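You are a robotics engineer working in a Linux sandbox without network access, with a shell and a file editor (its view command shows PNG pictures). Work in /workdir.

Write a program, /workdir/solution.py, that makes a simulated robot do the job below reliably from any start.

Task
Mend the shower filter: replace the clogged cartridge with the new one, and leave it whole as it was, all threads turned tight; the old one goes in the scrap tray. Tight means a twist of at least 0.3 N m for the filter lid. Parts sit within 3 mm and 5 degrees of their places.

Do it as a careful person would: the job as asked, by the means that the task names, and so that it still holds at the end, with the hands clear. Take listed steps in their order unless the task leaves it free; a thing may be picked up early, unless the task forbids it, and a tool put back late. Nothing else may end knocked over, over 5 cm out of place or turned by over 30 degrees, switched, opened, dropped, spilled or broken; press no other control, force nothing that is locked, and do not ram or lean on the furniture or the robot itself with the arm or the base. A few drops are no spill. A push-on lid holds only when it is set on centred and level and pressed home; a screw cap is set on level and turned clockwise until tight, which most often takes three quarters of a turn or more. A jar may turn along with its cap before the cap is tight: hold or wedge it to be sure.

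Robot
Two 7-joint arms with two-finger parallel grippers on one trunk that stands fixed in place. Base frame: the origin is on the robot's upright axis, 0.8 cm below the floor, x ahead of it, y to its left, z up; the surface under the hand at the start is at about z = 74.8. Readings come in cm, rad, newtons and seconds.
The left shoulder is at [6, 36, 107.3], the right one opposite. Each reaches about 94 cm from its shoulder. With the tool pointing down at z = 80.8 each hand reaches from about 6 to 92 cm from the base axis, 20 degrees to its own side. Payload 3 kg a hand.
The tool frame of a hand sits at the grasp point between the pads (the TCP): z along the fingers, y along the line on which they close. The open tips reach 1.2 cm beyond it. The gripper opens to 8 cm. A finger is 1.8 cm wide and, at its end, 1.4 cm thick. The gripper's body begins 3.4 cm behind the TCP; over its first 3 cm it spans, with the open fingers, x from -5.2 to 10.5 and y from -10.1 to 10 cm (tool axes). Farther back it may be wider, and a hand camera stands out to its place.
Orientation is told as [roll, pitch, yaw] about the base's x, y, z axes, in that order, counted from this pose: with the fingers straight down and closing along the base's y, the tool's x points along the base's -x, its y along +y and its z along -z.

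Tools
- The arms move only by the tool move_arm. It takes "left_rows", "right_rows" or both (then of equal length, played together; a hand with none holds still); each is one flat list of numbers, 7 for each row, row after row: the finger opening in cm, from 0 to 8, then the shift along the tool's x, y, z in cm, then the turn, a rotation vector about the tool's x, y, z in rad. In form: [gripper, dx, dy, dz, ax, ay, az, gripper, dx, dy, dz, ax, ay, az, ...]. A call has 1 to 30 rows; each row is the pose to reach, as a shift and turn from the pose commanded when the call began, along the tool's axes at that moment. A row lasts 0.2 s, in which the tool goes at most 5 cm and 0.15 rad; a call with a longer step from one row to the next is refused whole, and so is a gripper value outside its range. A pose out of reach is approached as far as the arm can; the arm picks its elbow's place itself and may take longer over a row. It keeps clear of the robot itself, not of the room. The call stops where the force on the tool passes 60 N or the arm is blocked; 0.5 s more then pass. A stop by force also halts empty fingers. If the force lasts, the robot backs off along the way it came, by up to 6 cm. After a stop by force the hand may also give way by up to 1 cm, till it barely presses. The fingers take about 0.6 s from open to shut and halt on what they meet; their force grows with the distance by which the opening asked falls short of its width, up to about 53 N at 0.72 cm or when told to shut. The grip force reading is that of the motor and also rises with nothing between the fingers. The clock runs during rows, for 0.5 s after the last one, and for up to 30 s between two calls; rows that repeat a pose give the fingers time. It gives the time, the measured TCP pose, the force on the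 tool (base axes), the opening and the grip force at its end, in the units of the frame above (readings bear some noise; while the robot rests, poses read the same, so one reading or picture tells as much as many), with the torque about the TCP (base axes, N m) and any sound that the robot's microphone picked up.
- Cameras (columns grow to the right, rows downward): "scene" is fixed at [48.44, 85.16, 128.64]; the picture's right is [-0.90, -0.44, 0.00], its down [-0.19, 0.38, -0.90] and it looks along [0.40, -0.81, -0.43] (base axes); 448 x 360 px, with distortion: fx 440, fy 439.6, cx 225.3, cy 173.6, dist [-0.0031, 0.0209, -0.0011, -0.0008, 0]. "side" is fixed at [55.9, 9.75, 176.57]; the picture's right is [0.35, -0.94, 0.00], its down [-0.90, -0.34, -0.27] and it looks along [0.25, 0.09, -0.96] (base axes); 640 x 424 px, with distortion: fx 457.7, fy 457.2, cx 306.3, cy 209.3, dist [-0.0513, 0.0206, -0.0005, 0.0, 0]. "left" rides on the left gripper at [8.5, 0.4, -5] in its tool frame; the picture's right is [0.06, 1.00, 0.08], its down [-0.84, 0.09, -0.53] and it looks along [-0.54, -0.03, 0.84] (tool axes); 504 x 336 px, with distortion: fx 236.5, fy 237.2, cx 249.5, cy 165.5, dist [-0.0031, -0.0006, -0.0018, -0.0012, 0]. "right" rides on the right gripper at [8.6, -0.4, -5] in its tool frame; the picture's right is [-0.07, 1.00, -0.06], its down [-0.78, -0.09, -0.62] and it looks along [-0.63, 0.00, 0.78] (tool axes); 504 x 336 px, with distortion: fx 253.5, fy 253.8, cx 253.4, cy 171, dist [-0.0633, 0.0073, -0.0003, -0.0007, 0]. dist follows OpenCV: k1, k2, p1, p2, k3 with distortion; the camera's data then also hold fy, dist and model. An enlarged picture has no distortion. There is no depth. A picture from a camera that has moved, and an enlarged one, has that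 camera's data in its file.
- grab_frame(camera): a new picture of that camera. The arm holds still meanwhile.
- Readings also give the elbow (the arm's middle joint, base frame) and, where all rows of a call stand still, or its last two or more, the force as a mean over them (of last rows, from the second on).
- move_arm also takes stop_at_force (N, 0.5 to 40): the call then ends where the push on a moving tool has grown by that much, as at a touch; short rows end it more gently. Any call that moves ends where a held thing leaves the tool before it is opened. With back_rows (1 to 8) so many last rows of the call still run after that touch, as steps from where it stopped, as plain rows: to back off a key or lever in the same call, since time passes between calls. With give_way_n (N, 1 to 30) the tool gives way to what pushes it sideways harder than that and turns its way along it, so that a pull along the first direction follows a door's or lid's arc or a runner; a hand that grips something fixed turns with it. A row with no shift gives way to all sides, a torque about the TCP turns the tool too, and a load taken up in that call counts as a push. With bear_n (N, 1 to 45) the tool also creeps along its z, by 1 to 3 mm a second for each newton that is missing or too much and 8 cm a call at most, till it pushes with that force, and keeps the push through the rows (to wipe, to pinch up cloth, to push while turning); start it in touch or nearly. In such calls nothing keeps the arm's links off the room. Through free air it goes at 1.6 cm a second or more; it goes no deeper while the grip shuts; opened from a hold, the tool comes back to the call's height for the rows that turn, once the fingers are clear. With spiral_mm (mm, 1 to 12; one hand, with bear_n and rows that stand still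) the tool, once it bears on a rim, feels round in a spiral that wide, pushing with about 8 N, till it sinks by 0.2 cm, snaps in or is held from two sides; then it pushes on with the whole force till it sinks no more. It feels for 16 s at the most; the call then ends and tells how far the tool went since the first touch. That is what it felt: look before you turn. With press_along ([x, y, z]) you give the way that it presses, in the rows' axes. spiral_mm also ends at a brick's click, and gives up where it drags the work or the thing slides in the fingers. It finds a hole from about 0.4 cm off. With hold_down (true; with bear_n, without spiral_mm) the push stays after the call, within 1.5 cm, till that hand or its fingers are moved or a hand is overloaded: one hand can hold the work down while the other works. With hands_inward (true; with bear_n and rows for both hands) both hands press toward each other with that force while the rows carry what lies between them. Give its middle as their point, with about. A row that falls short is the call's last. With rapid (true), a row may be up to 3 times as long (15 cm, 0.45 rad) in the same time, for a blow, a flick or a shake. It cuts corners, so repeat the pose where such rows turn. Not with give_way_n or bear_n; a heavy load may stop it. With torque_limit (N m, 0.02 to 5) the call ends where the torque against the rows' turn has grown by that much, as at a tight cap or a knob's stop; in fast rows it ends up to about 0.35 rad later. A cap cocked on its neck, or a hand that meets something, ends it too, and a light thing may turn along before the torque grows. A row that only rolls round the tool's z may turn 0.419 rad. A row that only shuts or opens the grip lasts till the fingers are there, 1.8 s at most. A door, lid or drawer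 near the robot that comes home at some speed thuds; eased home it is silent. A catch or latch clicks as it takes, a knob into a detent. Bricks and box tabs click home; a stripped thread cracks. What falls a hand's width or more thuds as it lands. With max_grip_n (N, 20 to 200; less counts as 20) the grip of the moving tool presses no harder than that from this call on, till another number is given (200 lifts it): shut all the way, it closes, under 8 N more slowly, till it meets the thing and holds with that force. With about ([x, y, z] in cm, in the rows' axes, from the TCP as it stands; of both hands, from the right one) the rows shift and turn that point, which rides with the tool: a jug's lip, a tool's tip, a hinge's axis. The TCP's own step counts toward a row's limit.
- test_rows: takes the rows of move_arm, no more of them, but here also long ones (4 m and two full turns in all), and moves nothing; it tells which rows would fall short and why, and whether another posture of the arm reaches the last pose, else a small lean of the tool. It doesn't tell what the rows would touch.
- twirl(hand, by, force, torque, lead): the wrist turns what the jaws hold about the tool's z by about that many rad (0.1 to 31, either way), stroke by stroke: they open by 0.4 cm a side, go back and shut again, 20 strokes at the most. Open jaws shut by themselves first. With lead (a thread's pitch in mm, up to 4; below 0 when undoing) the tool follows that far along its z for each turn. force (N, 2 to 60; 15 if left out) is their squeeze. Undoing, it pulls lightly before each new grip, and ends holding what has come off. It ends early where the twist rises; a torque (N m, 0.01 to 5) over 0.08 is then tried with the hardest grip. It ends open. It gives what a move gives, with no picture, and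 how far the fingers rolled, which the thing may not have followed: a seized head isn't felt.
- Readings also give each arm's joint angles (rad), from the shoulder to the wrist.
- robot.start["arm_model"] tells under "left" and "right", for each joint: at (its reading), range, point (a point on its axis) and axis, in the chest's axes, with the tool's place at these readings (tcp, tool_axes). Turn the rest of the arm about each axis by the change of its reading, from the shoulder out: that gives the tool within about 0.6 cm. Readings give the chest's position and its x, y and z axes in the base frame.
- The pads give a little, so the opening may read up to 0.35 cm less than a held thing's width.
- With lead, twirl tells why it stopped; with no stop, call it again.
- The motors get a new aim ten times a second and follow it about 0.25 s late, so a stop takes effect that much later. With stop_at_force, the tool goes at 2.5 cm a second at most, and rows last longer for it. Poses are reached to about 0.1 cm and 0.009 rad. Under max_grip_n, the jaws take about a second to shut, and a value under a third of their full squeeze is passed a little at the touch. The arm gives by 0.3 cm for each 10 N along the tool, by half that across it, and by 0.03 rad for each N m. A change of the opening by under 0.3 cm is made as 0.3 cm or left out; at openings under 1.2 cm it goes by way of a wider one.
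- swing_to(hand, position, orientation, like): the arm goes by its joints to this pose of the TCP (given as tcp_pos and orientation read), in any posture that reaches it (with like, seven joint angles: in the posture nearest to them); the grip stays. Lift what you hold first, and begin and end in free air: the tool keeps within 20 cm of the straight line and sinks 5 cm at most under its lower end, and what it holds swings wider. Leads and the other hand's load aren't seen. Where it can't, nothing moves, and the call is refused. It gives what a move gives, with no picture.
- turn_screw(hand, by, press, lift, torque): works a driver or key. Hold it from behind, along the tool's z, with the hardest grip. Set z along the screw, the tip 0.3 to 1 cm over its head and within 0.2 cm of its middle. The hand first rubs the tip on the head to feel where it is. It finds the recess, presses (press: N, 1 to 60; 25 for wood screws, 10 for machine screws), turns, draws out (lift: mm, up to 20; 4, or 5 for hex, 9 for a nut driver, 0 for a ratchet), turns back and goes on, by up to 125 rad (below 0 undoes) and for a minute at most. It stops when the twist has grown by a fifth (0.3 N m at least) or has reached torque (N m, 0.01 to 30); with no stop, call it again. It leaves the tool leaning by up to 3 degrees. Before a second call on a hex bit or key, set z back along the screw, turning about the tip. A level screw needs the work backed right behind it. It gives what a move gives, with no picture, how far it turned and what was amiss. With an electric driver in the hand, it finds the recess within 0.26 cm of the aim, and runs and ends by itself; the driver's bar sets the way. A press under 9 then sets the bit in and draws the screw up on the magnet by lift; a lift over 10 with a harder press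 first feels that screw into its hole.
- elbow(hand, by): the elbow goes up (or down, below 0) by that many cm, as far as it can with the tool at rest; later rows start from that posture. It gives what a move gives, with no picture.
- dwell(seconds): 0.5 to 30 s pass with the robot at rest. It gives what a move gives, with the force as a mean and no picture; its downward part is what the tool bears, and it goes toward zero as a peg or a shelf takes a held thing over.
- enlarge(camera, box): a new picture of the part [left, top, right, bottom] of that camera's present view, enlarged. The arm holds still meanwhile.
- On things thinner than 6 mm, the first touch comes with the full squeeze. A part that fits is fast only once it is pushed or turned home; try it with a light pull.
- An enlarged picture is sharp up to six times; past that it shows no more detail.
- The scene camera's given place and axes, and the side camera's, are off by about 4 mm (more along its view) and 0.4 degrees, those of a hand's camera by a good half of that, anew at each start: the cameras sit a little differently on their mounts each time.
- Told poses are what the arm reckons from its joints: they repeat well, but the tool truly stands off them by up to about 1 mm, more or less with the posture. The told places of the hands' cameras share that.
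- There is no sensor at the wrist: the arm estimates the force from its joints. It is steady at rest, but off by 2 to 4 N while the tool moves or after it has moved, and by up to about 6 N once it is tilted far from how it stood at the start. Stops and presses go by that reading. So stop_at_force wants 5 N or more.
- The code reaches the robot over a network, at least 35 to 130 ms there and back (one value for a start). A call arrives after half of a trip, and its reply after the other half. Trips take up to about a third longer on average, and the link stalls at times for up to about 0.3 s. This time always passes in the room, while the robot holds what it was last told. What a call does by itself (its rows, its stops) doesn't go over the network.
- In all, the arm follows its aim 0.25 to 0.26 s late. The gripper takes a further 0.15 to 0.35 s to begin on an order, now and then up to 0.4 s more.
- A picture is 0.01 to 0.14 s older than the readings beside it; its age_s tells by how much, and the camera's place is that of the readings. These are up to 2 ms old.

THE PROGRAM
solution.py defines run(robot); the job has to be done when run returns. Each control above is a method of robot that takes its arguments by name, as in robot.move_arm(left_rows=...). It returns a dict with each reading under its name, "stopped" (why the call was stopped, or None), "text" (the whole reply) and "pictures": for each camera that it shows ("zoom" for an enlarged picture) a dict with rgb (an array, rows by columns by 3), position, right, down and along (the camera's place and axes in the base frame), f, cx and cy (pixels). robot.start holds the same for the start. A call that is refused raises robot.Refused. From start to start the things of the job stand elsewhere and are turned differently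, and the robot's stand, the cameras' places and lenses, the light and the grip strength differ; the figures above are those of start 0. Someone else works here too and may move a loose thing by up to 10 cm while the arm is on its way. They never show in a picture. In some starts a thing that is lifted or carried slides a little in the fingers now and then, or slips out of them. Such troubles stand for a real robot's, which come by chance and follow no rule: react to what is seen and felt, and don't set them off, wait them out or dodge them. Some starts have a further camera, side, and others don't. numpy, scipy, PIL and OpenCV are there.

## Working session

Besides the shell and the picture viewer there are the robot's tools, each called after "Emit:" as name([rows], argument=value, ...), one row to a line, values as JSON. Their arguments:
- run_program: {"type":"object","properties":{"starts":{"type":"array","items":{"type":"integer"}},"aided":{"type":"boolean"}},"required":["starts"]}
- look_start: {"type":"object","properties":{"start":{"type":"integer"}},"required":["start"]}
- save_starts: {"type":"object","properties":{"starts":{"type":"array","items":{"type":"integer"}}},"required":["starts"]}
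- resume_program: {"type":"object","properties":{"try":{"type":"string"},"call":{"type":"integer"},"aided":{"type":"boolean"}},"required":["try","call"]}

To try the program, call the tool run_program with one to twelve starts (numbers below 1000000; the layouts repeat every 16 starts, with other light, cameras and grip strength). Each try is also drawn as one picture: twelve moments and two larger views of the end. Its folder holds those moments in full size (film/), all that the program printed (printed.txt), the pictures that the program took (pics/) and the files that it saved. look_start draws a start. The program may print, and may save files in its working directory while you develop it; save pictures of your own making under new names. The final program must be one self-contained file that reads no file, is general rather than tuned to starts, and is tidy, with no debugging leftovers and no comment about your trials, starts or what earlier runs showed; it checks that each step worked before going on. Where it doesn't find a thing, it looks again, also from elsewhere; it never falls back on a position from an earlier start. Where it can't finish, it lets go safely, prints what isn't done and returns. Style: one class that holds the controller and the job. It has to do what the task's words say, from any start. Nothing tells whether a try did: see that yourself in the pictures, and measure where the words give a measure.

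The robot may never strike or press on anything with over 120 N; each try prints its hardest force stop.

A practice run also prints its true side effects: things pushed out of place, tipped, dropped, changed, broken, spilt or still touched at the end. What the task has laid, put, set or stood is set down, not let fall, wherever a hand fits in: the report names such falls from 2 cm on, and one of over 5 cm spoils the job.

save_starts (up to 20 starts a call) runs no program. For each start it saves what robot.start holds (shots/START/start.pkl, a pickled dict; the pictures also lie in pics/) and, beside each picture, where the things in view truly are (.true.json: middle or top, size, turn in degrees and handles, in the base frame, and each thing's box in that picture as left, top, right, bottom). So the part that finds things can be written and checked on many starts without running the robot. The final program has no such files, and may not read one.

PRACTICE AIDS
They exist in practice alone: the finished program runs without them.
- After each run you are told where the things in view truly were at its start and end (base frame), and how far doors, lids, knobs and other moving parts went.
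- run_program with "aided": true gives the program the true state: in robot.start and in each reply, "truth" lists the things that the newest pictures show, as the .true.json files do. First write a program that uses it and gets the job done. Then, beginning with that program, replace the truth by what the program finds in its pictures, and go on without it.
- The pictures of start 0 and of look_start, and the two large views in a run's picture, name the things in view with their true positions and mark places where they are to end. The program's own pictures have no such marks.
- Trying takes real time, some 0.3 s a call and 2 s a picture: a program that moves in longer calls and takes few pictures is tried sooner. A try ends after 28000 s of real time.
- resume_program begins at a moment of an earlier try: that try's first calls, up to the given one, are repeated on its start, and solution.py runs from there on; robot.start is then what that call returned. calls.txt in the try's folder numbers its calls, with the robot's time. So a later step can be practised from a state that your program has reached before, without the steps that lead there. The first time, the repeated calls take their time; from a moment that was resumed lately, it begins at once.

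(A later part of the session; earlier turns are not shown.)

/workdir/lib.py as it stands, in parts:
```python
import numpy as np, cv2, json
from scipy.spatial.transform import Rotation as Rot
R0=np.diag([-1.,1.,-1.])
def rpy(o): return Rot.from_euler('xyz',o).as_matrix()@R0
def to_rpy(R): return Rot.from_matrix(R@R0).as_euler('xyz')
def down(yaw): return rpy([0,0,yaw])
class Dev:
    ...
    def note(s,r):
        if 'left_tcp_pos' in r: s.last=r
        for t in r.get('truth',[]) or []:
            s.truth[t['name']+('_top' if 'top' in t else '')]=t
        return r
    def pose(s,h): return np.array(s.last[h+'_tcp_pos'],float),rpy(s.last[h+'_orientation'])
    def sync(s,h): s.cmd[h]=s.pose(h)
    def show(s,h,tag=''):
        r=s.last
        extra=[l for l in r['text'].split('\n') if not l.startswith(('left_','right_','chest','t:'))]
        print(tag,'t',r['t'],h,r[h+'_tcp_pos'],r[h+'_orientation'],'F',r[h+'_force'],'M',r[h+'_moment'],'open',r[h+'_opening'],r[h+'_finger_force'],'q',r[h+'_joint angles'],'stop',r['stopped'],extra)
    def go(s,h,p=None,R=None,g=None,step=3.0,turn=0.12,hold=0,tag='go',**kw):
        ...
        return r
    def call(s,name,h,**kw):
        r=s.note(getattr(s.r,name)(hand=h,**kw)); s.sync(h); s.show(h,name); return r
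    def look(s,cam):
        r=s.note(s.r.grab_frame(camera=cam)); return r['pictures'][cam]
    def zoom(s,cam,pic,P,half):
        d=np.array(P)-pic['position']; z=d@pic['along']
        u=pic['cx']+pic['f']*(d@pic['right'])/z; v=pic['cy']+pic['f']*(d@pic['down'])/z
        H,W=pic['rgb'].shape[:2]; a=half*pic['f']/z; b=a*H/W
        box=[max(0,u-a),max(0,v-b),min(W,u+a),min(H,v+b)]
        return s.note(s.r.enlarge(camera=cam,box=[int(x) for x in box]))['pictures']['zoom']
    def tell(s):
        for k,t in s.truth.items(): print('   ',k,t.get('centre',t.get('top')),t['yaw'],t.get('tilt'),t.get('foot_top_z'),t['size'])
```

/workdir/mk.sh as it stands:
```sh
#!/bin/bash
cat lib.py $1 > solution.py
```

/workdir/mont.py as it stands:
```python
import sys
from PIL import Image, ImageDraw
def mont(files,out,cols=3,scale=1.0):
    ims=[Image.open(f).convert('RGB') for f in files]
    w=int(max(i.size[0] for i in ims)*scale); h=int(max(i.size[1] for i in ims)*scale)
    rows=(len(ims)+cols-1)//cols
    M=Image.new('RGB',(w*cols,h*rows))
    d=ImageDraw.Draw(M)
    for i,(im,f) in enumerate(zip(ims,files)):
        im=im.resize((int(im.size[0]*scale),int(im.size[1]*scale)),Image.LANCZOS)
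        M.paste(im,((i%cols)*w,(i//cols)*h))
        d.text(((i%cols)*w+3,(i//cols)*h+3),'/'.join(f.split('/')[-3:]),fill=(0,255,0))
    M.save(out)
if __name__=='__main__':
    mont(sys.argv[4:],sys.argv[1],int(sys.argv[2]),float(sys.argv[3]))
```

```bash
cd /workdir && grep -v "^    " runs/003_start0/printed.txt | cut -c1-330; grep "housing" runs/003_start0/printed.txt; python3 mont.py v/a.png 3 1.25 runs/003_start0/pics/00[1-5]*.png $(ls runs/003_start0/pics/*zoom.png | tail -1)
```

```text
go t 3.0 left [78.87, 15.11, 97.01] [0.001, 0.002, 0.002] F [-0.2, 1.1, 1.4] M [-0.1, 0.1, -0.01] open 8.0 0.0 q [0.22, 0.791, 0.094, 1.147, -0.073, 1.208, 0.312] stop None ["left joints allow a turn about the tool's z of: [4.189, -1.92]"]
go t 8.1 left [78.85, 15.05, 85.95] [0.0, 0.0, 0.002] F [-0.5, 0.1, 0.6] M [0.21, -0.05, 0.11] open 8.0 0.0 q [0.223, 0.918, 0.084, 1.215, -0.08, 1.014, 0.318] stop None ["left joints allow a turn about the tool's z of: [4.189, -1.92]"]
go t 10.6 left [78.86, 15.05, 85.96] [0.001, 0.0, 0.002] F [-0.4, -0.1, 0.6] M [0.24, -0.05, 0.11] open 6.08 37.2 q [0.223, 0.916, 0.084, 1.215, -0.08, 1.014, 0.319] stop None ["left joints allow a turn about the tool's z of: [4.189, -1.92]"]
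go t 12.6 left [78.9, 15.09, 87.93] [0.0, 0.0, 0.002] F [1.1, -1.1, -2.6] M [0.26, -0.08, -0.26] open 6.08 36.8 q [0.222, 0.888, 0.086, 1.211, -0.077, 1.044, 0.316] stop None ["left joints allow a turn about the tool's z of: [4.189, -1.92]"]
go t 14.6 left [78.92, 15.11, 85.97] [0.0, 0.0, 0.002] F [0.5, 1.3, -0.9] M [0.1, -0.08, 0.21] open 6.08 37.0 q [0.223, 0.918, 0.084, 1.211, -0.079, 1.016, 0.316] stop None ["left joints allow a turn about the tool's z of: [4.189, -1.92]"]
go t 16.8 left [78.9, 15.09, 85.99] [0.0, 0.002, 0.399] F [1.5, 1.2, -2.5] M [-0.12, 0.11, -0.02] open 6.08 37.3 q [0.269, 0.916, 0.014, 1.211, -0.014, 1.016, 0.684] stop None ["left joints allow a turn about the tool's z of: [4.712, -1.571]"]
go t 19.1 left [78.83, 15.08, 85.96] [0.002, 0.002, -0.002] F [-0.2, -0.6, -0.9] M [0.16, 0.02, 0.0] open 6.08 37.0 q [0.225, 0.918, 0.082, 1.211, -0.079, 1.019, 0.314] stop None ["left joints allow a turn about the tool's z of: [4.189, -1.92]"]
twirl t 53.6 left [78.78, 15.02, 86.6] [-0.002, 0.002, 1.572] F [-1.5, -0.4, -1.7] M [0.27, -0.34, -0.05] open 6.08 27.0 q [0.426, 0.915, -0.216, 1.218, 0.201, 1.026, 1.759] stop it has come off its thread and is still held ['fingers rolled: -7.854', 'strokes: 4', 'stopped: it has come off its thread and is still held']
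    filter housing [78.9, 15.2, 82.0] -74.0 0 [78.0, 86.1] [5.8, 5.8, 8.1]
    filter housing [78.9, 15.1, 80.1] -52.0 0 [76.0, 84.2] [5.8, 5.8, 8.1]
    filter housing [78.9, 15.1, 80.1] -75.0 0 [76.0, 84.2] [5.8, 5.8, 8.1]
    filter housing [78.7, 15.1, 80.5] -166.0 1 [76.4, 84.6] [5.8, 5.8, 8.1]
```

View /workdir/v/a.png

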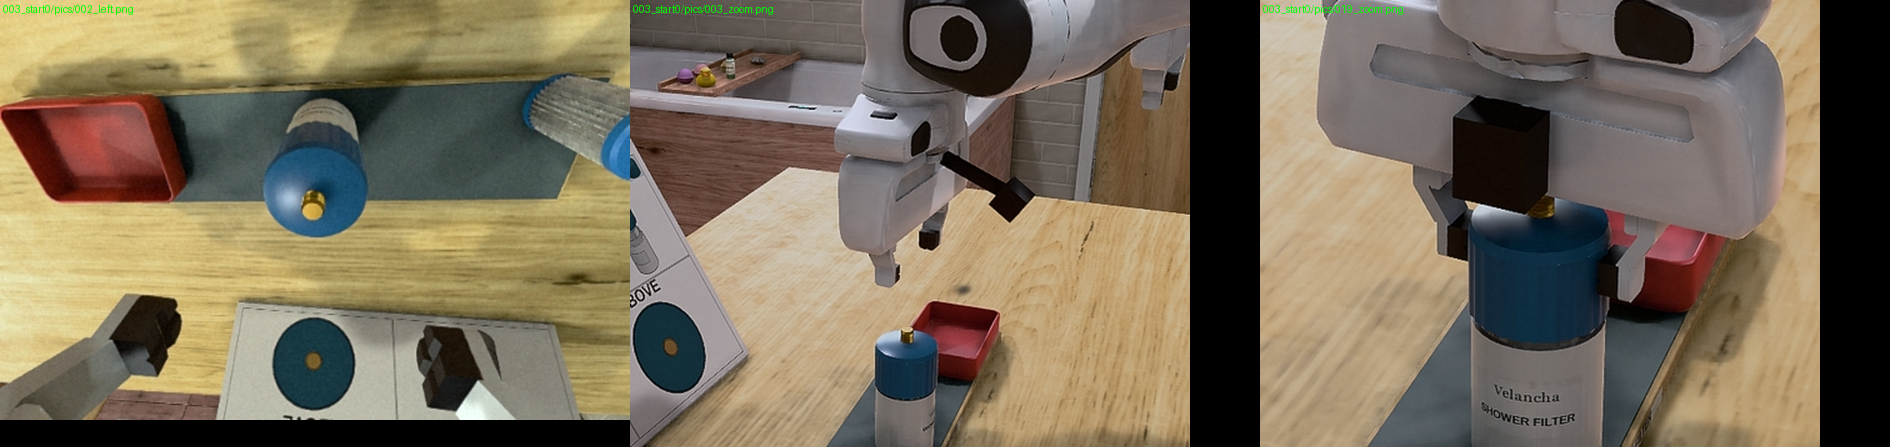

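```bash
cd /workdir && cat > e2.py <<'EOF'
def run(robot):
    d=Dev(robot); P=robot.start['pictures']
    lid=d.truth['filter lid']; c=np.array(lid['centre']); top=lid['foot_top_z'][1]
    h='left' if c[1]>0 else 'right'
    def yaws(tag):
        d.look('scene')
        H=d.truth.get('filter housing',{}); L=d.truth['filter lid']
        print('   ##',tag,'lid',L['centre'],L['yaw'],L['tilt'],'housing',H.get('centre'),H.get('yaw'))
    d.go(h,[c[0],c[1],top+4],down(0))
    d.go(h,[c[0],c[1],top-2.8],step=1.5,stop_at_force=10)
    d.go(h,g=0,hold=4)
    yaws('gripped')
    a=0
    for F in (10,20,40):
        d.go(h,hold=10,bear_n=F,tag='press%d'%F)
        for k in range(2):
            a+=0.15
            d.go(h,R=down(a),turn=0.03,hold=2,bear_n=F,tag='ccw')
        yaws('F%d'%F)
    for k in range(4):
        a+=0.15
        d.go(h,R=down(a),turn=0.03,hold=2,bear_n=40,tag='ccw')
    yaws('more')
    for k in range(14):
        a-=0.15
        r=d.go(h,R=down(a),turn=0.03,hold=2,bear_n=40,tag='cw')
        if k%4==3: yaws('cw')
        if abs(r[h+'_moment'][2])>1.3: break
    yaws('end')
EOF
./mk.sh e2.py
```

```text
(no output)
```

Emit:
run_program(starts=[3,12,14], aided=true)

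```text
start 3: the program ran to its end; ended at 69 s after 39 calls; force stops 0; side effects: filter lid is still touched; picture: runs/004_start3/film.png
truly, at the start (base frame, cm): new cartridge middle [77.5, 32.2, 79.8], turned -42.0 degrees; filter lid middle [80.3, 14.0, 84.2], turned -85.0 degrees; scrap tray top [84.3, -2.3, 75.9], turned 97.0 degrees; scrap tray middle [84.3, -2.3, 76.9], turned 97.0 degrees; filter housing middle [80.3, 14.0, 79.1], turned -85.0 degrees
truly, at the end (base frame, cm): new cartridge middle [77.6, 32.1, 79.8], turned -42.0 degrees; filter lid middle [80.8, 13.7, 84.2], turned -122.0 degrees; scrap tray top [84.4, -2.4, 75.9], turned 97.0 degrees; filter housing middle [80.9, 13.7, 79.1], turned -122.0 degrees; shower filter kit board middle [82.7, 13.6, 74.9], turned -84.0 degrees; scrap tray middle [84.4, -2.4, 76.9], turned 97.0 degrees; filter leaflet middle [111.6, 24.9, 87.6], turned -78.0 degrees
low a turn about the tool's z of: [4.887, -1.222]"]
cw t 51.3 left [80.91, 13.83, 83.36] [0.003, 0.0, 0.602] F [-1.4, 0.5, 39.0] M [-0.05, -0.58, 0.15] open 5.36 33.7 q [0.3, 1.079, -0.023, 0.988, 0.021, 1.079, 0.881] stop None ["left joints allow a turn about the tool's z of: [4.712, -1.396]"]
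cw t 53.5 left [80.94, 13.89, 83.36] [0.001, 0.004, 0.454] F [-2.9, 1.9, 39.2] M [0.0, -0.39, 0.28] open 5.36 34.0 q [0.284, 1.082, 0.003, 0.981, 0.0, 1.084, 0.74] stop None ["left joints allow a turn about the tool's z of: [4.538, -1.396]"]
cw t 55.7 left [81.01, 13.98, 83.36] [0.001, 0.002, 0.302] F [0.3, 3.0, 39.8] M [-0.14, -0.18, 0.34] open 5.36 34.1 q [0.271, 1.08, 0.024, 0.983, -0.024, 1.082, 0.597] stop None ["left joints allow a turn about the tool's z of: [4.538, -1.571]"]
   ## cw lid [81.0, 14.0, 84.2] -70.0 0 housing [81.0, 14.0, 79.1] -70.0
cw t 58.0 left [81.04, 13.89, 83.36] [-0.002, 0.002, 0.154] F [1.7, 2.5, 40.6] M [-0.07, -0.02, 0.31] open 5.36 33.6 q [0.258, 1.084, 0.049, 0.979, -0.045, 1.08, 0.457] stop None ["left joints allow a turn about the tool's z of: [4.363, -1.745]"]
cw t 60.1 left [80.99, 13.72, 83.37] [-0.002, 0.0, -0.009] F [2.5, -1.1, 40.5] M [-0.25, 0.13, 0.26] open 5.36 34.1 q [0.246, 1.082, 0.075, 0.983, -0.072, 1.08, 0.305] stop None ["left joints allow a turn about the tool's z of: [4.189, -1.92]"]
cw t 62.1 left [80.94, 13.67, 83.37] [-0.002, 0.002, -0.145] F [0.9, -2.7, 39.6] M [-0.17, -0.17, 0.33] open 5.36 33.9 q [0.236, 1.084, 0.096, 0.979, -0.093, 1.084, 0.178] stop None ["left joints allow a turn about the tool's z of: [4.014, -2.094]"]
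cw t 64.3 left [80.88, 13.67, 83.37] [-0.002, 0.002, -0.297] F [-1.5, -2.1, 39.6] M [-0.14, -0.11, 0.55] open 5.36 33.9 q [0.222, 1.084, 0.119, 0.984, -0.115, 1.084, 0.037] stop None ["left joints allow a turn about the tool's z of: [3.84, -2.269]"]
   ## cw lid [80.9, 13.7, 84.2] -104.0 0 housing [80.9, 13.7, 79.1] -104.0
cw t 66.5 left [80.85, 13.71, 83.37] [-0.002, 0.003, -0.45] F [-1.2, -1.0, 40.6] M [-0.04, -0.02, 0.33] open 5.36 34.4 q [0.209, 1.084, 0.141, 0.986, -0.14, 1.084, -0.108] stop None ["left joints allow a turn about the tool's z of: [3.665, -2.443]"]
cw t 68.7 left [80.82, 13.65, 83.36] [-0.001, 0.002, -0.604] F [1.0, -2.4, 39.9] M [-0.12, 0.03, 0.36] open 5.36 34.4 q [0.195, 1.082, 0.166, 0.991, -0.164, 1.082, -0.251] stop None ["left joints allow a turn about the tool's z of: [3.491, -2.618]"]
   ## end lid [80.8, 13.7, 84.2] -122.0 0 housing [80.9, 13.7, 79.1] -122.0

start 12: the program ran to its end; ended at 68 s after 39 calls; force stops 0; side effects: filter lid is still touched; picture: runs/004_start12/film.png
truly, at the start (base frame, cm): new cartridge middle [77.1, 31.0, 80.8], turned 141.0 degrees; filter lid middle [79.7, 14.2, 85.8], turned -74.0 degrees; scrap tray top [83.2, -5.8, 76.4], turned 100.0 degrees; filter housing middle [79.7, 14.2, 80.1], turned -74.0 degrees
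truly, at the end (base frame, cm): new cartridge middle [77.1, 31.0, 80.8], turned 141.0 degrees; filter lid middle [80.6, 14.4, 85.8], turned -103.0 degrees; scrap tray top [83.2, -5.8, 76.4], turned 100.0 degrees; filter housing middle [80.6, 14.4, 80.1], turned -103.0 degrees; shower filter kit board middle [82.0, 11.6, 75.5], turned -85.0 degrees; scrap tray middle [83.2, -5.8, 77.5], turned 100.0 degrees; filter leaflet middle [113.9, 3.4, 88.1], turned -90.0 degrees; sauna pail kit board middle [74.4, 10.9, 49.2], turned -85.0 degrees; dowel cap middle [63.4, 13.4, 50.0], turned -85.0 degrees; dowel cap middle [64.0, 6.6, 50.0], turned -85.0 degrees
e ["left joints allow a turn about the tool's z of: [4.887, -1.222]"]
cw t 51.0 left [80.24, 13.92, 85.83] [0.0, 0.002, 0.602] F [-0.2, -0.8, 39.5] M [0.18, 0.01, 0.26] open 6.0 40.3 q [0.293, 1.002, -0.009, 1.063, 0.009, 1.08, 0.887] stop None ["left joints allow a turn about the tool's z of: [4.712, -1.396]"]
cw t 53.2 left [80.23, 13.94, 85.82] [0.0, 0.002, 0.455] F [-1.6, -1.3, 40.4] M [0.17, -0.2, 0.27] open 6.0 39.6 q [0.279, 1.002, 0.016, 1.063, -0.012, 1.08, 0.749] stop None ["left joints allow a turn about the tool's z of: [4.712, -1.571]"]
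cw t 55.4 left [80.16, 13.93, 85.23] [0.0, 0.001, 0.298] F [-2.1, -1.0, 41.3] M [0.3, 0.13, 0.51] open 5.97 38.6 q [0.264, 1.009, 0.04, 1.066, -0.037, 1.07, 0.602] stop None ["left joints allow a turn about the tool's z of: [4.538, -1.571]"]
   ## cw lid [80.2, 13.9, 85.8] -53.0 0 housing [80.2, 13.9, 80.1] -53.0
cw t 57.5 left [80.22, 14.08, 85.24] [0.002, -0.005, 0.149] F [-1.9, 1.8, 40.0] M [0.16, -0.21, 0.5] open 5.97 37.4 q [0.25, 1.004, 0.063, 1.079, -0.065, 1.059, 0.463] stop None ["left joints allow a turn about the tool's z of: [4.363, -1.745]"]
cw t 59.5 left [80.29, 14.22, 85.25] [0.002, -0.004, 0.002] F [-1.6, 3.8, 41.0] M [0.18, -0.33, 0.37] open 5.97 37.8 q [0.232, 1.007, 0.087, 1.072, -0.086, 1.065, 0.325] stop None ["left joints allow a turn about the tool's z of: [4.189, -1.92]"]
cw t 61.6 left [80.37, 14.28, 85.25] [0.002, -0.004, -0.146] F [1.0, 4.5, 40.5] M [0.22, -0.53, 0.53] open 5.97 37.9 q [0.218, 1.011, 0.11, 1.066, -0.11, 1.066, 0.183] stop None ["left joints allow a turn about the tool's z of: [4.014, -2.094]"]
cw t 63.8 left [80.44, 14.32, 85.25] [0.001, -0.004, -0.302] F [1.9, 3.1, 39.8] M [0.36, -0.37, 0.5] open 5.97 37.6 q [0.202, 1.014, 0.136, 1.065, -0.133, 1.068, 0.037] stop None ["left joints allow a turn about the tool's z of: [3.84, -2.269]"]
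   ## cw lid [80.5, 14.3, 85.8] -87.0 0 housing [80.5, 14.3, 80.1] -86.0
cw t 65.9 left [80.48, 14.35, 85.25] [0.001, -0.003, -0.45] F [4.0, 4.2, 39.3] M [0.31, -0.67, 0.48] open 5.97 37.7 q [0.187, 1.018, 0.161, 1.061, -0.155, 1.07, -0.103] stop None ["left joints allow a turn about the tool's z of: [3.665, -2.443]"]
cw t 68.1 left [80.53, 14.37, 85.24] [0.002, -0.002, -0.597] F [5.3, 5.0, 39.6] M [0.31, -0.61, 0.4] open 5.97 37.4 q [0.175, 1.023, 0.182, 1.052, -0.178, 1.079, -0.241] stop None ["left joints allow a turn about the tool's z of: [3.491, -2.618]"]
   ## end lid [80.6, 14.4, 85.8] -103.0 0 housing [80.6, 14.4, 80.1] -103.0

start 14: the program ran to its end; ended at 70 s after 39 calls; force stops 0; side effects: filter lid is still touched; picture: runs/004_start14/film.png
truly, at the start (base frame, cm): new cartridge middle [75.0, 29.7, 79.5], turned 92.0 degrees; filter lid middle [77.9, 11.1, 84.3], turned -71.0 degrees; scrap tray top [81.5, -5.4, 75.3], turned 99.0 degrees; filter housing middle [77.9, 11.1, 78.8], turned -71.0 degrees; scrap tray middle [81.5, -5.4, 76.5], turned 99.0 degrees
truly, at the end (base frame, cm): new cartridge middle [75.1, 29.6, 79.5], turned 92.0 degrees; filter lid middle [78.6, 11.0, 84.3], turned -101.0 degrees; scrap tray top [81.6, -5.5, 75.3], turned 99.0 degrees; filter housing middle [78.6, 11.0, 78.8], turned -101.0 degrees; shower filter kit board middle [81.2, 10.3, 74.3], turned -85.0 degrees; scrap tray middle [81.6, -5.5, 76.5], turned 99.0 degrees; filter leaflet middle [114.5, 3.8, 87.0], turned -85.0 degrees
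e ["left joints allow a turn about the tool's z of: [5.061, -1.222]"]
cw t 52.8 left [78.57, 11.0, 84.09] [0.005, -0.001, 0.602] F [-1.9, 3.9, 39.7] M [-0.2, -0.16, 0.06] open 5.74 33.9 q [0.351, 0.995, -0.03, 1.122, 0.024, 1.028, 0.925] stop None ["left joints allow a turn about the tool's z of: [4.887, -1.396]"]
cw t 55.0 left [78.56, 11.0, 84.07] [-0.002, 0.0, 0.447] F [-1.4, 2.6, 39.9] M [0.04, -0.19, 0.08] open 5.74 33.3 q [0.332, 0.991, 0.0, 1.127, 0.002, 1.023, 0.777] stop None ["left joints allow a turn about the tool's z of: [4.712, -1.396]"]
cw t 57.0 left [78.55, 10.96, 83.88] [0.0, 0.0, 0.311] F [-0.9, 2.1, 40.4] M [-0.17, 0.07, 0.41] open 5.67 32.2 q [0.319, 0.995, 0.021, 1.127, -0.021, 1.021, 0.653] stop None ["left joints allow a turn about the tool's z of: [4.538, -1.571]"]
   ## cw lid [78.6, 11.0, 84.3] -50.0 0 housing [78.6, 11.1, 78.8] -50.0
cw t 59.4 left [78.58, 10.9, 83.87] [0.0, -0.001, 0.15] F [-1.4, 0.1, 39.5] M [-0.12, 0.09, 0.37] open 5.67 32.3 q [0.302, 0.997, 0.049, 1.127, -0.047, 1.019, 0.503] stop None ["left joints allow a turn about the tool's z of: [4.363, -1.745]"]
cw t 61.6 left [78.58, 10.91, 83.85] [0.0, -0.004, -0.002] F [-2.3, 1.0, 40.1] M [-0.06, -0.05, 0.21] open 5.67 32.3 q [0.286, 0.997, 0.073, 1.127, -0.073, 1.018, 0.361] stop None ["left joints allow a turn about the tool's z of: [4.189, -1.92]"]
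cw t 63.7 left [78.6, 10.95, 83.84] [-0.002, 0.002, -0.147] F [0.5, 1.2, 38.7] M [-0.1, -0.27, 0.35] open 5.67 32.0 q [0.269, 1.0, 0.099, 1.122, -0.096, 1.025, 0.227] stop None ["left joints allow a turn about the tool's z of: [4.189, -2.094]"]
cw t 65.9 left [78.59, 10.91, 83.82] [0.0, -0.002, -0.302] F [2.0, 0.4, 38.6] M [-0.13, 0.03, 0.28] open 5.71 31.9 q [0.253, 1.002, 0.124, 1.124, -0.122, 1.023, 0.084] stop None ["left joints allow a turn about the tool's z of: [4.014, -2.269]"]
   ## cw lid [78.6, 11.0, 84.3] -84.0 0 housing [78.6, 11.0, 78.8] -84.0
cw t 68.1 left [78.57, 10.91, 83.82] [0.0, -0.002, -0.454] F [0.4, -0.8, 40.4] M [-0.08, -0.04, 0.29] open 5.71 32.0 q [0.237, 1.002, 0.15, 1.126, -0.147, 1.025, -0.058] stop None ["left joints allow a turn about the tool's z of: [3.84, -2.443]"]
cw t 70.1 left [78.56, 10.91, 83.81] [0.0, 0.004, -0.597] F [-0.2, 0.0, 40.6] M [-0.16, -0.16, 0.26] open 5.71 32.2 q [0.225, 1.009, 0.173, 1.117, -0.169, 1.033, -0.192] stop None ["left joints allow a turn about the tool's z of: [3.665, -2.443]"]
   ## end lid [78.6, 11.0, 84.3] -101.0 0 housing [78.6, 11.0, 78.8] -101.0
```

```bash
cd /workdir && cat > pp.sh <<'EOF'
#!/bin/bash
sed -E 's/ q \[[^]]*\]//; s/\["(left|right) joints allow[^"]*"\]//; s/stop None//' $1/printed.txt | cut -c1-${2:-200}
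EOF
chmod +x pp.sh; for s in 3 12; do echo == $s; ./pp.sh runs/004_start$s | head -26; done
```

```text
== 3
go t 3.2 left [80.23, 14.02, 90.85] [0.003, 0.0, 0.003] F [-0.6, -0.2, -0.7] M [0.02, -0.17, -0.05] open 8.02 0.1  
go t 6.5 left [80.24, 14.05, 83.99] [0.003, -0.002, 0.002] F [-0.6, -0.5, 0.4] M [0.13, -0.18, 0.01] open 8.02 0.0  
go t 8.4 left [80.23, 14.02, 83.98] [0.003, -0.002, 0.002] F [-0.7, -1.0, 0.1] M [0.14, -0.2, 0.04] open 5.4 35.2  
   ## gripped lid [80.3, 14.0, 84.3] -85.0 0 housing [80.3, 14.0, 79.1] -85.0
press10 t 11.3 left [80.31, 13.97, 83.98] [0.007, -0.002, 0.004] F [-4.2, 0.1, 9.7] M [0.27, -0.09, 0.07] open 5.4 35.2  
ccw t 13.3 left [80.48, 14.05, 84.01] [0.0, -0.01, 0.145] F [1.3, 1.1, 10.8] M [0.31, -0.44, -0.11] open 5.4 34.7  
ccw t 15.4 left [80.57, 14.24, 84.0] [0.005, -0.003, 0.299] F [3.8, 3.9, 10.0] M [0.21, -0.24, -0.19] open 5.4 35.1  
   ## F10 lid [80.6, 14.3, 84.3] -68.0 1 housing [80.7, 14.3, 79.1] -68.0
press20 t 18.3 left [80.61, 14.19, 83.97] [0.007, 0.002, 0.3] F [0.4, 4.8, 19.8] M [0.26, 0.05, -0.14] open 5.4 35.1  
ccw t 20.6 left [80.61, 14.2, 83.9] [-0.012, 0.002, 0.45] F [2.0, 3.7, 18.7] M [0.06, -0.09, -0.05] open 5.36 34.2  
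ccw t 22.7 left [80.55, 14.01, 83.93] [-0.005, 0.003, 0.597] F [-2.3, 3.6, 18.7] M [-0.12, -0.35, -0.06] open 5.36 34.9  
   ## F20 lid [80.6, 14.1, 84.2] -52.0 0 housing [80.6, 14.1, 79.1] -59.0
press40 t 25.6 left [80.66, 13.99, 83.34] [-0.004, 0.002, 0.604] F [-6.1, 4.6, 39.2] M [0.12, 0.28, 0.05] open 5.36 34.3  
ccw t 27.6 left [80.71, 13.94, 83.34] [-0.003, 0.0, 0.744] F [-6.5, 4.4, 39.7] M [-0.19, 0.22, -0.13] open 5.36 33.6  
ccw t 29.7 left [80.71, 13.93, 83.36] [-0.003, 0.0, 0.899] F [-5.1, 4.3, 39.7] M [0.0, 0.16, -0.1] open 5.36 34.1  
   ## F40 lid [80.7, 14.0, 84.2] -36.0 0 housing [80.7, 14.0, 79.1] -57.0
ccw t 32.0 left [80.76, 13.9, 83.37] [-0.003, -0.002, 1.05] F [-4.9, 2.3, 40.0] M [-0.14, -0.04, -0.01] open 5.36 34.1  
ccw t 34.1 left [80.81, 13.88, 83.38] [-0.003, -0.002, 1.197] F [-4.2, 3.1, 41.0] M [0.14, -0.03, -0.03] open 5.36 33.8  
ccw t 36.3 left [80.82, 13.88, 83.39] [-0.007, 0.0, 1.352] F [-1.7, 0.9, 39.2] M [0.08, -0.13, 0.01] open 5.36 34.1  
ccw t 38.3 left [80.86, 13.87, 83.4] [-0.003, 0.0, 1.505] F [-3.2, 1.4, 41.1] M [0.2, -0.21, 0.06] open 5.36 34.5  
   ## more lid [80.9, 13.9, 84.3] -1.0 0 housing [80.9, 13.9, 79.1] -55.0
cw t 40.6 left [80.88, 13.86, 83.39] [-0.002, 0.0, 1.351] F [-3.8, 0.2, 39.7] M [0.14, -0.35, 0.04] open 5.36 34.1  
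cw t 42.7 left [80.89, 13.85, 83.39] [-0.002, 0.0, 1.201] F [-3.3, 1.6, 40.3] M [0.04, -0.37, 0.08] open 5.36 33.8  
cw t 44.9 left [80.91, 13.79, 83.37] [0.002, -0.005, 1.047] F [-3.4, 0.8, 40.1] M [-0.03, -0.34, 0.1] open 5.36 34.1  
cw t 46.9 left [80.92, 13.84, 83.36] [-0.002, 0.001, 0.902] F [-0.4, 1.2, 39.1] M [0.04, -0.36, 0.08] open 5.36 34.1  
   ## cw lid [80.9, 13.9, 84.2] -36.0 0 housing [80.9, 13.9, 79.1] -56.0
== 12
go t 3.2 left [79.68, 14.22, 92.68] [0.002, 0.002, 0.0] F [0.0, -0.4, -0.7] M [0.12, -0.01, 0.18] open 8.02 0.1  
go t 6.5 left [79.66, 14.16, 85.9] [0.002, 0.0, 0.0] F [0.8, -0.1, -1.0] M [0.21, -0.06, 0.11] open 8.02 0.1  
go t 8.5 left [79.66, 14.19, 85.89] [-0.002, 0.0, 0.0] F [0.6, 0.5, 1.3] M [0.15, -0.06, 0.13] open 6.0 40.0  
   ## gripped lid [79.7, 14.2, 85.8] -74.0 0 housing [79.7, 14.2, 80.1] -74.0
press10 t 11.3 left [79.69, 14.15, 85.88] [0.0, -0.002, 0.0] F [-2.3, 1.0, 9.7] M [0.38, 0.0, 0.25] open 6.0 40.1  
ccw t 13.5 left [79.76, 14.04, 85.89] [-0.004, -0.002, 0.142] F [-0.5, -1.7, 10.8] M [0.03, 0.1, 0.06] open 6.0 39.9  
ccw t 15.7 left [79.75, 13.99, 85.87] [-0.003, 0.0, 0.304] F [-1.8, -1.7, 10.4] M [-0.13, -0.13, 0.02] open 6.0 40.1  
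   ## F10 lid [79.8, 14.0, 85.8] -56.0 0 housing [79.8, 14.0, 80.1] -56.0
press20 t 18.6 left [79.78, 14.0, 85.87] [-0.004, -0.003, 0.309] F [-2.3, -1.1, 19.1] M [-0.03, 0.04, 0.12] open 6.0 40.2  
ccw t 20.6 left [79.87, 13.93, 85.88] [-0.004, -0.003, 0.438] F [-0.8, -2.9, 18.6] M [-0.14, 0.01, -0.06] open 6.0 39.4  
ccw t 22.8 left [79.97, 13.89, 85.89] [-0.004, -0.003, 0.599] F [0.6, -2.2, 19.1] M [-0.01, -0.31, -0.19] open 6.0 40.0  
   ## F20 lid [80.0, 13.9, 85.8] -39.0 0 housing [80.0, 13.9, 80.1] -47.0
press40 t 25.7 left [80.04, 13.89, 85.88] [-0.002, -0.005, 0.607] F [-5.5, 0.5, 39.0] M [0.15, -0.01, 0.07] open 6.0 39.8  
ccw t 27.6 left [80.08, 13.89, 85.88] [-0.002, -0.007, 0.747] F [-2.7, -2.3, 39.4] M [0.19, 0.15, 0.11] open 6.0 40.4  
ccw t 29.8 left [80.13, 13.9, 85.89] [-0.002, -0.002, 0.9] F [-3.9, -2.2, 39.0] M [0.27, -0.06, -0.09] open 6.0 39.8  
   ## F40 lid [80.1, 13.9, 85.8] -22.0 0 housing [80.1, 13.9, 80.1] -43.0
ccw t 32.1 left [80.17, 13.92, 85.89] [-0.002, 0.003, 1.052] F [-5.1, -1.5, 40.5] M [0.29, -0.37, 0.05] open 6.0 39.8  
ccw t 34.1 left [80.19, 13.9, 85.87] [0.002, 0.0, 1.199] F [-4.1, -1.3, 39.9] M [0.09, -0.27, 0.08] open 6.0 40.1  
ccw t 36.3 left [80.2, 13.91, 85.88] [0.0, -0.002, 1.351] F [-1.1, -1.7, 39.9] M [0.15, -0.16, -0.06] open 6.0 40.0  
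ccw t 38.3 left [80.19, 13.92, 85.88] [-0.003, 0.0, 1.497] F [-1.8, -0.6, 40.7] M [0.33, -0.21, 0.03] open 6.0 39.9  
   ## more lid [80.2, 13.9, 85.8] 12.0 0 housing [80.2, 13.9, 80.1] -42.0
cw t 40.4 left [80.21, 13.91, 85.87] [0.0, 0.0, 1.358] F [-2.4, -0.7, 39.8] M [-0.02, -0.28, 0.08] open 6.0 39.6  
cw t 42.5 left [80.22, 13.9, 85.86] [0.0, 0.0, 1.199] F [-1.4, 0.7, 38.5] M [-0.02, -0.2, -0.01] open 6.0 40.4  
cw t 44.5 left [80.22, 13.91, 85.85] [0.0, 0.0, 1.054] F [-0.7, -0.8, 39.9] M [0.05, -0.2, 0.12] open 6.0 40.2  
cw t 46.7 left [80.23, 13.91, 85.85] [0.0, 0.0, 0.899] F [-0.3, 0.1, 39.4] M [-0.14, -0.11, 0.08] open 6.0 39.9  
   ## cw lid [80.3, 13.9, 85.8] -22.0 0 housing [80.2, 13.9, 80.1] -43.0
```

```bash
cd /workdir && cat > ortho.py <<'EOF'
import pickle, numpy as np, cv2, json, glob
from lib import *
def proj(pic,P):
    d=P-pic['position']; z=d@pic['along']; x=d@pic['right']/z; y=d@pic['down']/z
    k1,k2,p1,p2,k3=pic.get('dist',[0]*5); r2=x*x+y*y; k=1+k1*r2+k2*r2*r2+k3*r2**3
    xd=x*k+2*p1*x*y+p2*(r2+2*x*x); yd=y*k+p1*(r2+2*y*y)+2*p2*x*y
    return pic['cx']+pic['f']*xd, pic['cy']+pic.get('fy',pic['f'])*yd
tiles=[]
for s in range(16):
    d=pickle.load(open(f'shots/{s}/start.pkl','rb'))
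    out=[]
    for h in('left','right'):
        p=np.array(d[h+'_tcp_pos']); R=rpy(d[h+'_orientation']); c=d['pictures'][h]
        out+=[np.round(R.T@(c['position']-p),1),np.round(R.T@c['along'],2),c['f']]
    print(s,*out, 'scene',np.round(d['pictures']['scene']['position']))
    X,Y=np.meshgrid(np.arange(125,25,-1/3.),np.arange(70,-60,-1/3.),indexing='ij')
    P=np.dstack([X,Y,0*X+74.5]); u,v=proj(d['pictures']['side'],P)
    im=cv2.remap(d['pictures']['side']['rgb'],u.astype('f4'),v.astype('f4'),cv2.INTER_LINEAR)
    for x in(40,50,60,70): cv2.line(im,(0,int((125-x)*3)),(390,int((125-x)*3)),(0,255,0),1)
    cv2.line(im,(210,0),(210,300),(0,255,0),1)
    tiles.append(im)
cv2.imwrite('v/a.png',np.vstack([np.hstack(tiles[i*4:i*4+4]) for i in range(4)])[...,::-1])
EOF
python3 ortho.py
```

```text
0 [ 8.5  0.4 -5. ] [-0.54 -0.03  0.84] 236.5 [ 8.6 -0.3 -5. ] [-0.63  0.    0.78] 253.5 scene [ 48.  85. 129.]
1 [ 8.7  0.3 -5.2] [-0.49 -0.06  0.87] 232.2 [ 9.3  0.5 -5.3] [-0.49  0.04  0.87] 245.9 scene [ 72. -72. 108.]
2 [ 9.2 -0.5 -5. ] [-0.5  -0.07  0.86] 245.1 [ 8.8  0.5 -5.5] [-0.6   0.05  0.8 ] 211.5 scene [ 32. -63. 110.]
3 [ 9.2 -0.  -5.3] [-0.62 -0.05  0.78] 246.7 [ 8.6 -0.3 -5. ] [-0.55  0.    0.84] 225.3 scene [ 70. -69. 110.]
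4 [ 8.6  0.2 -5.3] [-0.49  0.01  0.87] 213.5 [ 8.6  0.3 -5. ] [-0.63  0.03  0.78] 200.7 scene [ 25. 111. 132.]
5 [ 8.4 -0.  -4.9] [-0.63  0.06  0.77] 207.6 [ 8.8  0.  -5.4] [-0.62 -0.05  0.79] 229.1 scene [ 38.  78. 107.]
6 [ 8.3  0.4 -4.9] [-0.52 -0.02  0.85] 202.1 [ 8.6  0.6 -5. ] [-0.56 -0.03  0.82] 216.1 scene [ 81. -73. 123.]
7 [ 9.3 -0.5 -5.1] [-0.56 -0.02  0.83] 207.0 [ 8.7  0.6 -5.1] [-0.53 -0.02  0.85] 239.8 scene [ 41.  75. 122.]
8 [ 8.7 -0.  -5.3] [-0.55  0.01  0.84] 218.1 [ 9.2  0.1 -5.1] [-0.51  0.04  0.86] 194.8 scene [  58. -115.  125.]
9 [ 9.   0.5 -5.2] [-0.55  0.05  0.83] 243.6 [ 9.  -0.3 -5.3] [-0.6   0.02  0.8 ] 207.6 scene [ 73.  74. 126.]
10 [ 8.5  0.  -5.3] [-0.62 -0.02  0.79] 227.2 [ 8.9  0.6 -5. ] [-0.55 -0.    0.83] 240.0 scene [  63. -104.  125.]
11 [ 8.8  0.1 -5.4] [-0.61 -0.01  0.79] 235.5 [ 8.9  0.5 -5.4] [-0.54  0.04  0.84] 226.7 scene [ 21.  77. 113.]
12 [ 8.9  0.5 -5.4] [-0.5  -0.07  0.86] 190.3 [ 8.6  0.6 -5.1] [-0.61  0.07  0.79] 245.1 scene [  2.  98. 128.]
13 [ 8.4  0.5 -5.1] [-0.55 -0.05  0.83] 252.2 [ 8.5  0.2 -5.4] [-0.5   0.05  0.87] 231.0 scene [ 36.  79. 112.]
14 [ 9.  -0.4 -5.5] [-0.62  0.04  0.79] 213.5 [ 8.9  0.4 -5.3] [-0.53  0.01  0.85] 213.7 scene [ 51. -69. 108.]
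15 [ 8.6  0.1 -5.5] [-0.53  0.01  0.85] 231.7 [ 9.4 -0.2 -5.4] [-0.6   0.02  0.8 ] 219.0 scene [ 22.  59. 107.]
```

View /workdir/v/a.png

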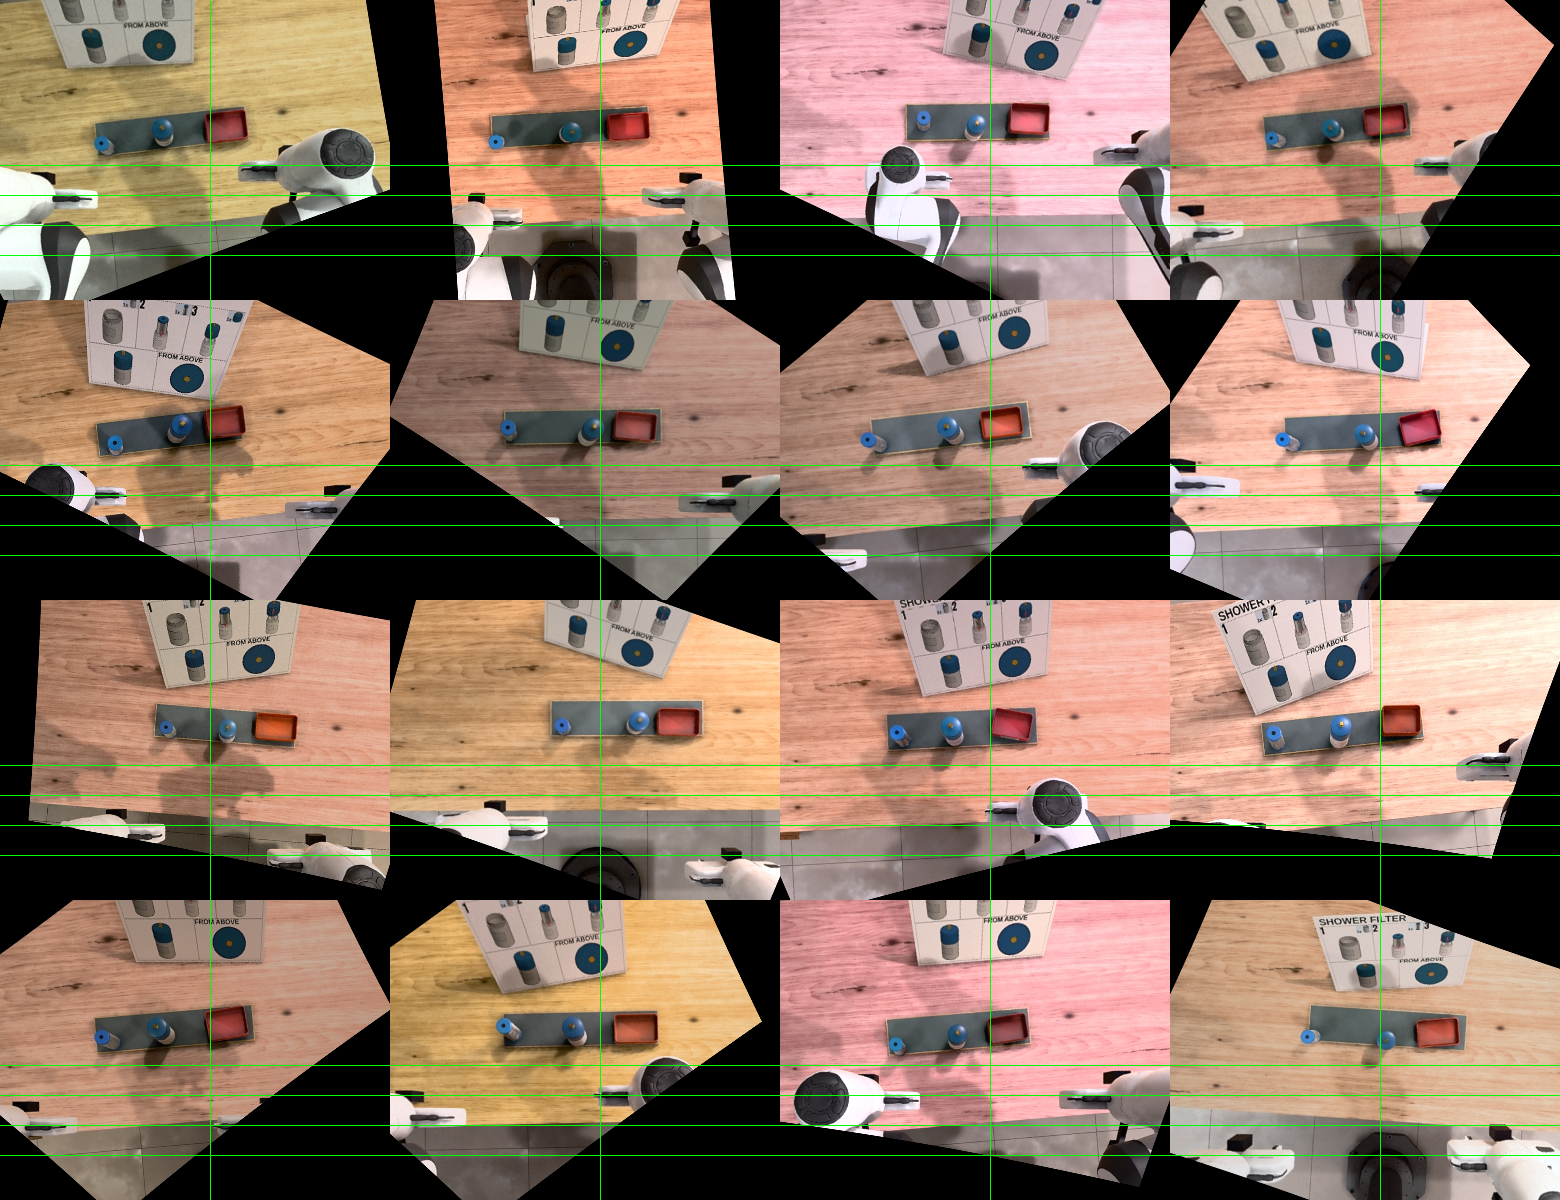

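```bash
cd /workdir && python3 - <<'EOF'
s=open('lib.py').read()
s=s.replace("import numpy as np, cv2, json\n","import numpy as np, cv2, json\n_log=open('log.txt','w')\ndef print(*a):\n    _log.write(' '.join(map(str,a))+'\\n'); _log.flush()\n")
s=s.replace("if not l.startswith(('left_','right_','chest','t:'))]","if not l.startswith(('left_','right_','chest','t:')) and 'joints allow' not in l]")
s=s.replace("    def call(s,","""    def roll(s,h,by,per=0.3,dz=0,hold=0,tag='roll',**kw):
        n=int(np.ceil(abs(by)/per)); rows=[]
        for i in range(1,n+1+hold):
            k=min(i,n)/n; rows+=[float(s.grip[h]),0,0,dz*k,0,0,by*k]
        p,R=s.cmd[h]
        r=s.note(s.r.move_arm(**{h+'_rows':rows},**kw))
        s.cmd[h]=(p+R[:,2]*dz,R@Rot.from_rotvec([0,0,by]).as_matrix())
        if r['stopped']: s.sync(h)
        s.show(h,tag); return r
    def tr(s,tag,names=('filter lid','filter housing'),cam='scene'):
        s.truth={}; s.look(cam)
        print('   ##',tag,*[(k,t['centre'],t['yaw'],t['tilt'],t['foot_top_z']) for k,t in s.truth.items() if k in names])
    def call(s,""")
open('lib.py','w').write(s)
EOF
cat > pp.sh <<'EOF'
#!/bin/bash
sed -E 's/ q \[[^]]*\]//; s/stop None//; s/ \[\]$//' $1/log.txt | cut -c1-${2:-230}
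EOF
cat > e3.py <<'EOF'
def run(robot):
    d=Dev(robot); P=robot.start['pictures']
    lid=d.truth['filter lid']; c=np.array(lid['centre']); top=lid['foot_top_z'][1]
    base=d.truth['new cartridge']['foot_top_z'][0]
    h='left'; W=np.array([67,0.])
    g=top-2.7
    d.go(h,[c[0],c[1],top+4],down(0))
    d.go(h,[c[0],c[1],g],step=1.5,stop_at_force=10)
    d.go(h,g=0,hold=1)
    d.go(h,[c[0],c[1],g+1],step=1)
    d.go(h,[*W,g+1],step=2)
    d.go(h,[*W,g-2.0],step=0.2,stop_at_force=6)
    d.tr('set down')
    z=d.pose(h)[0][2]
    d.go(h,g=8,hold=2)
    d.go(h,[*W,z],down(-np.pi/2))
    d.go(h,g=0,hold=1); d.go(h,g=8,hold=2)
    d.roll(h,2.2,0.4)
    for k in range(4):
        d.go(h,g=0,hold=1)
        d.go(h,hold=5,bear_n=35 if k==0 else 15)
        for j in range(2):
            d.roll(h,-2.4,0.25,bear_n=35 if k==0 else 15)
            d.tr('stroke')
        z=d.pose(h)[0][2]
        if k==3: break
        d.go(h,g=8,hold=2)
        d.go(h,[*W,z],down(4.8-np.pi/2-2.2))
        d.roll(h,4.8,0.4)
    d.go(h,[*W,z+5],step=1)
    d.tr('lifted')
    d.zoom('scene',P['scene'],[*W,z-2],14)
    d.go(h,[66,14,z+5],down(0))
    d.go(h,[66,14,z-5.5])
    d.go(h,[66,14,z-10],step=0.3,stop_at_force=6)
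    d.go(h,g=8,hold=2)
    d.go(h,[66,14,z+10])
    d.go(h,[*W,z+6])
    p=d.look('left'); d.zoom('left',p,[*W,z-2],6)
    d.zoom('scene',P['scene'],[*W,z-4],10)
    d.tell()
EOF
./mk.sh e3.py
```

```text
(no output)
```

Emit:
run_program(starts=[12], aided=true)

```text
start 12: the program ran to its end; ended at 92 s after 57 calls; force stops 1, the hardest at 70 N; side effects: filter housing was pushed out of place; picture: runs/005_start12/film.png
truly, at the start (base frame, cm): new cartridge middle [77.1, 31.0, 80.8], turned 141.0 degrees; filter lid middle [79.7, 14.2, 85.8], turned -74.0 degrees; scrap tray top [83.2, -5.8, 76.4], turned 100.0 degrees; filter housing middle [79.7, 14.2, 80.1], turned -74.0 degrees
truly, at the end (base frame, cm): new cartridge middle [77.1, 31.0, 80.8], turned 141.0 degrees; filter lid middle [66.0, 14.2, 84.6], turned -125.0 degrees; scrap tray top [83.2, -5.8, 76.4], turned 100.0 degrees; filter housing middle [66.0, 14.2, 78.9], turned -125.0 degrees; scrap tray middle [83.2, -5.8, 77.5], turned 100.0 degrees; shower filter kit board middle [82.0, 11.6, 75.5], turned -85.0 degrees; dowel cap middle [64.0, 6.6, 50.0], turned -85.0 degrees; pail handle middle [66.7, -13.3, 50.4], turned -85.0 degrees; dowel cap middle [63.4, 13.4, 50.0], turned -85.0 degrees; sauna pail kit board middle [74.4, 10.9, 49.2], turned -85.0 degrees
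```

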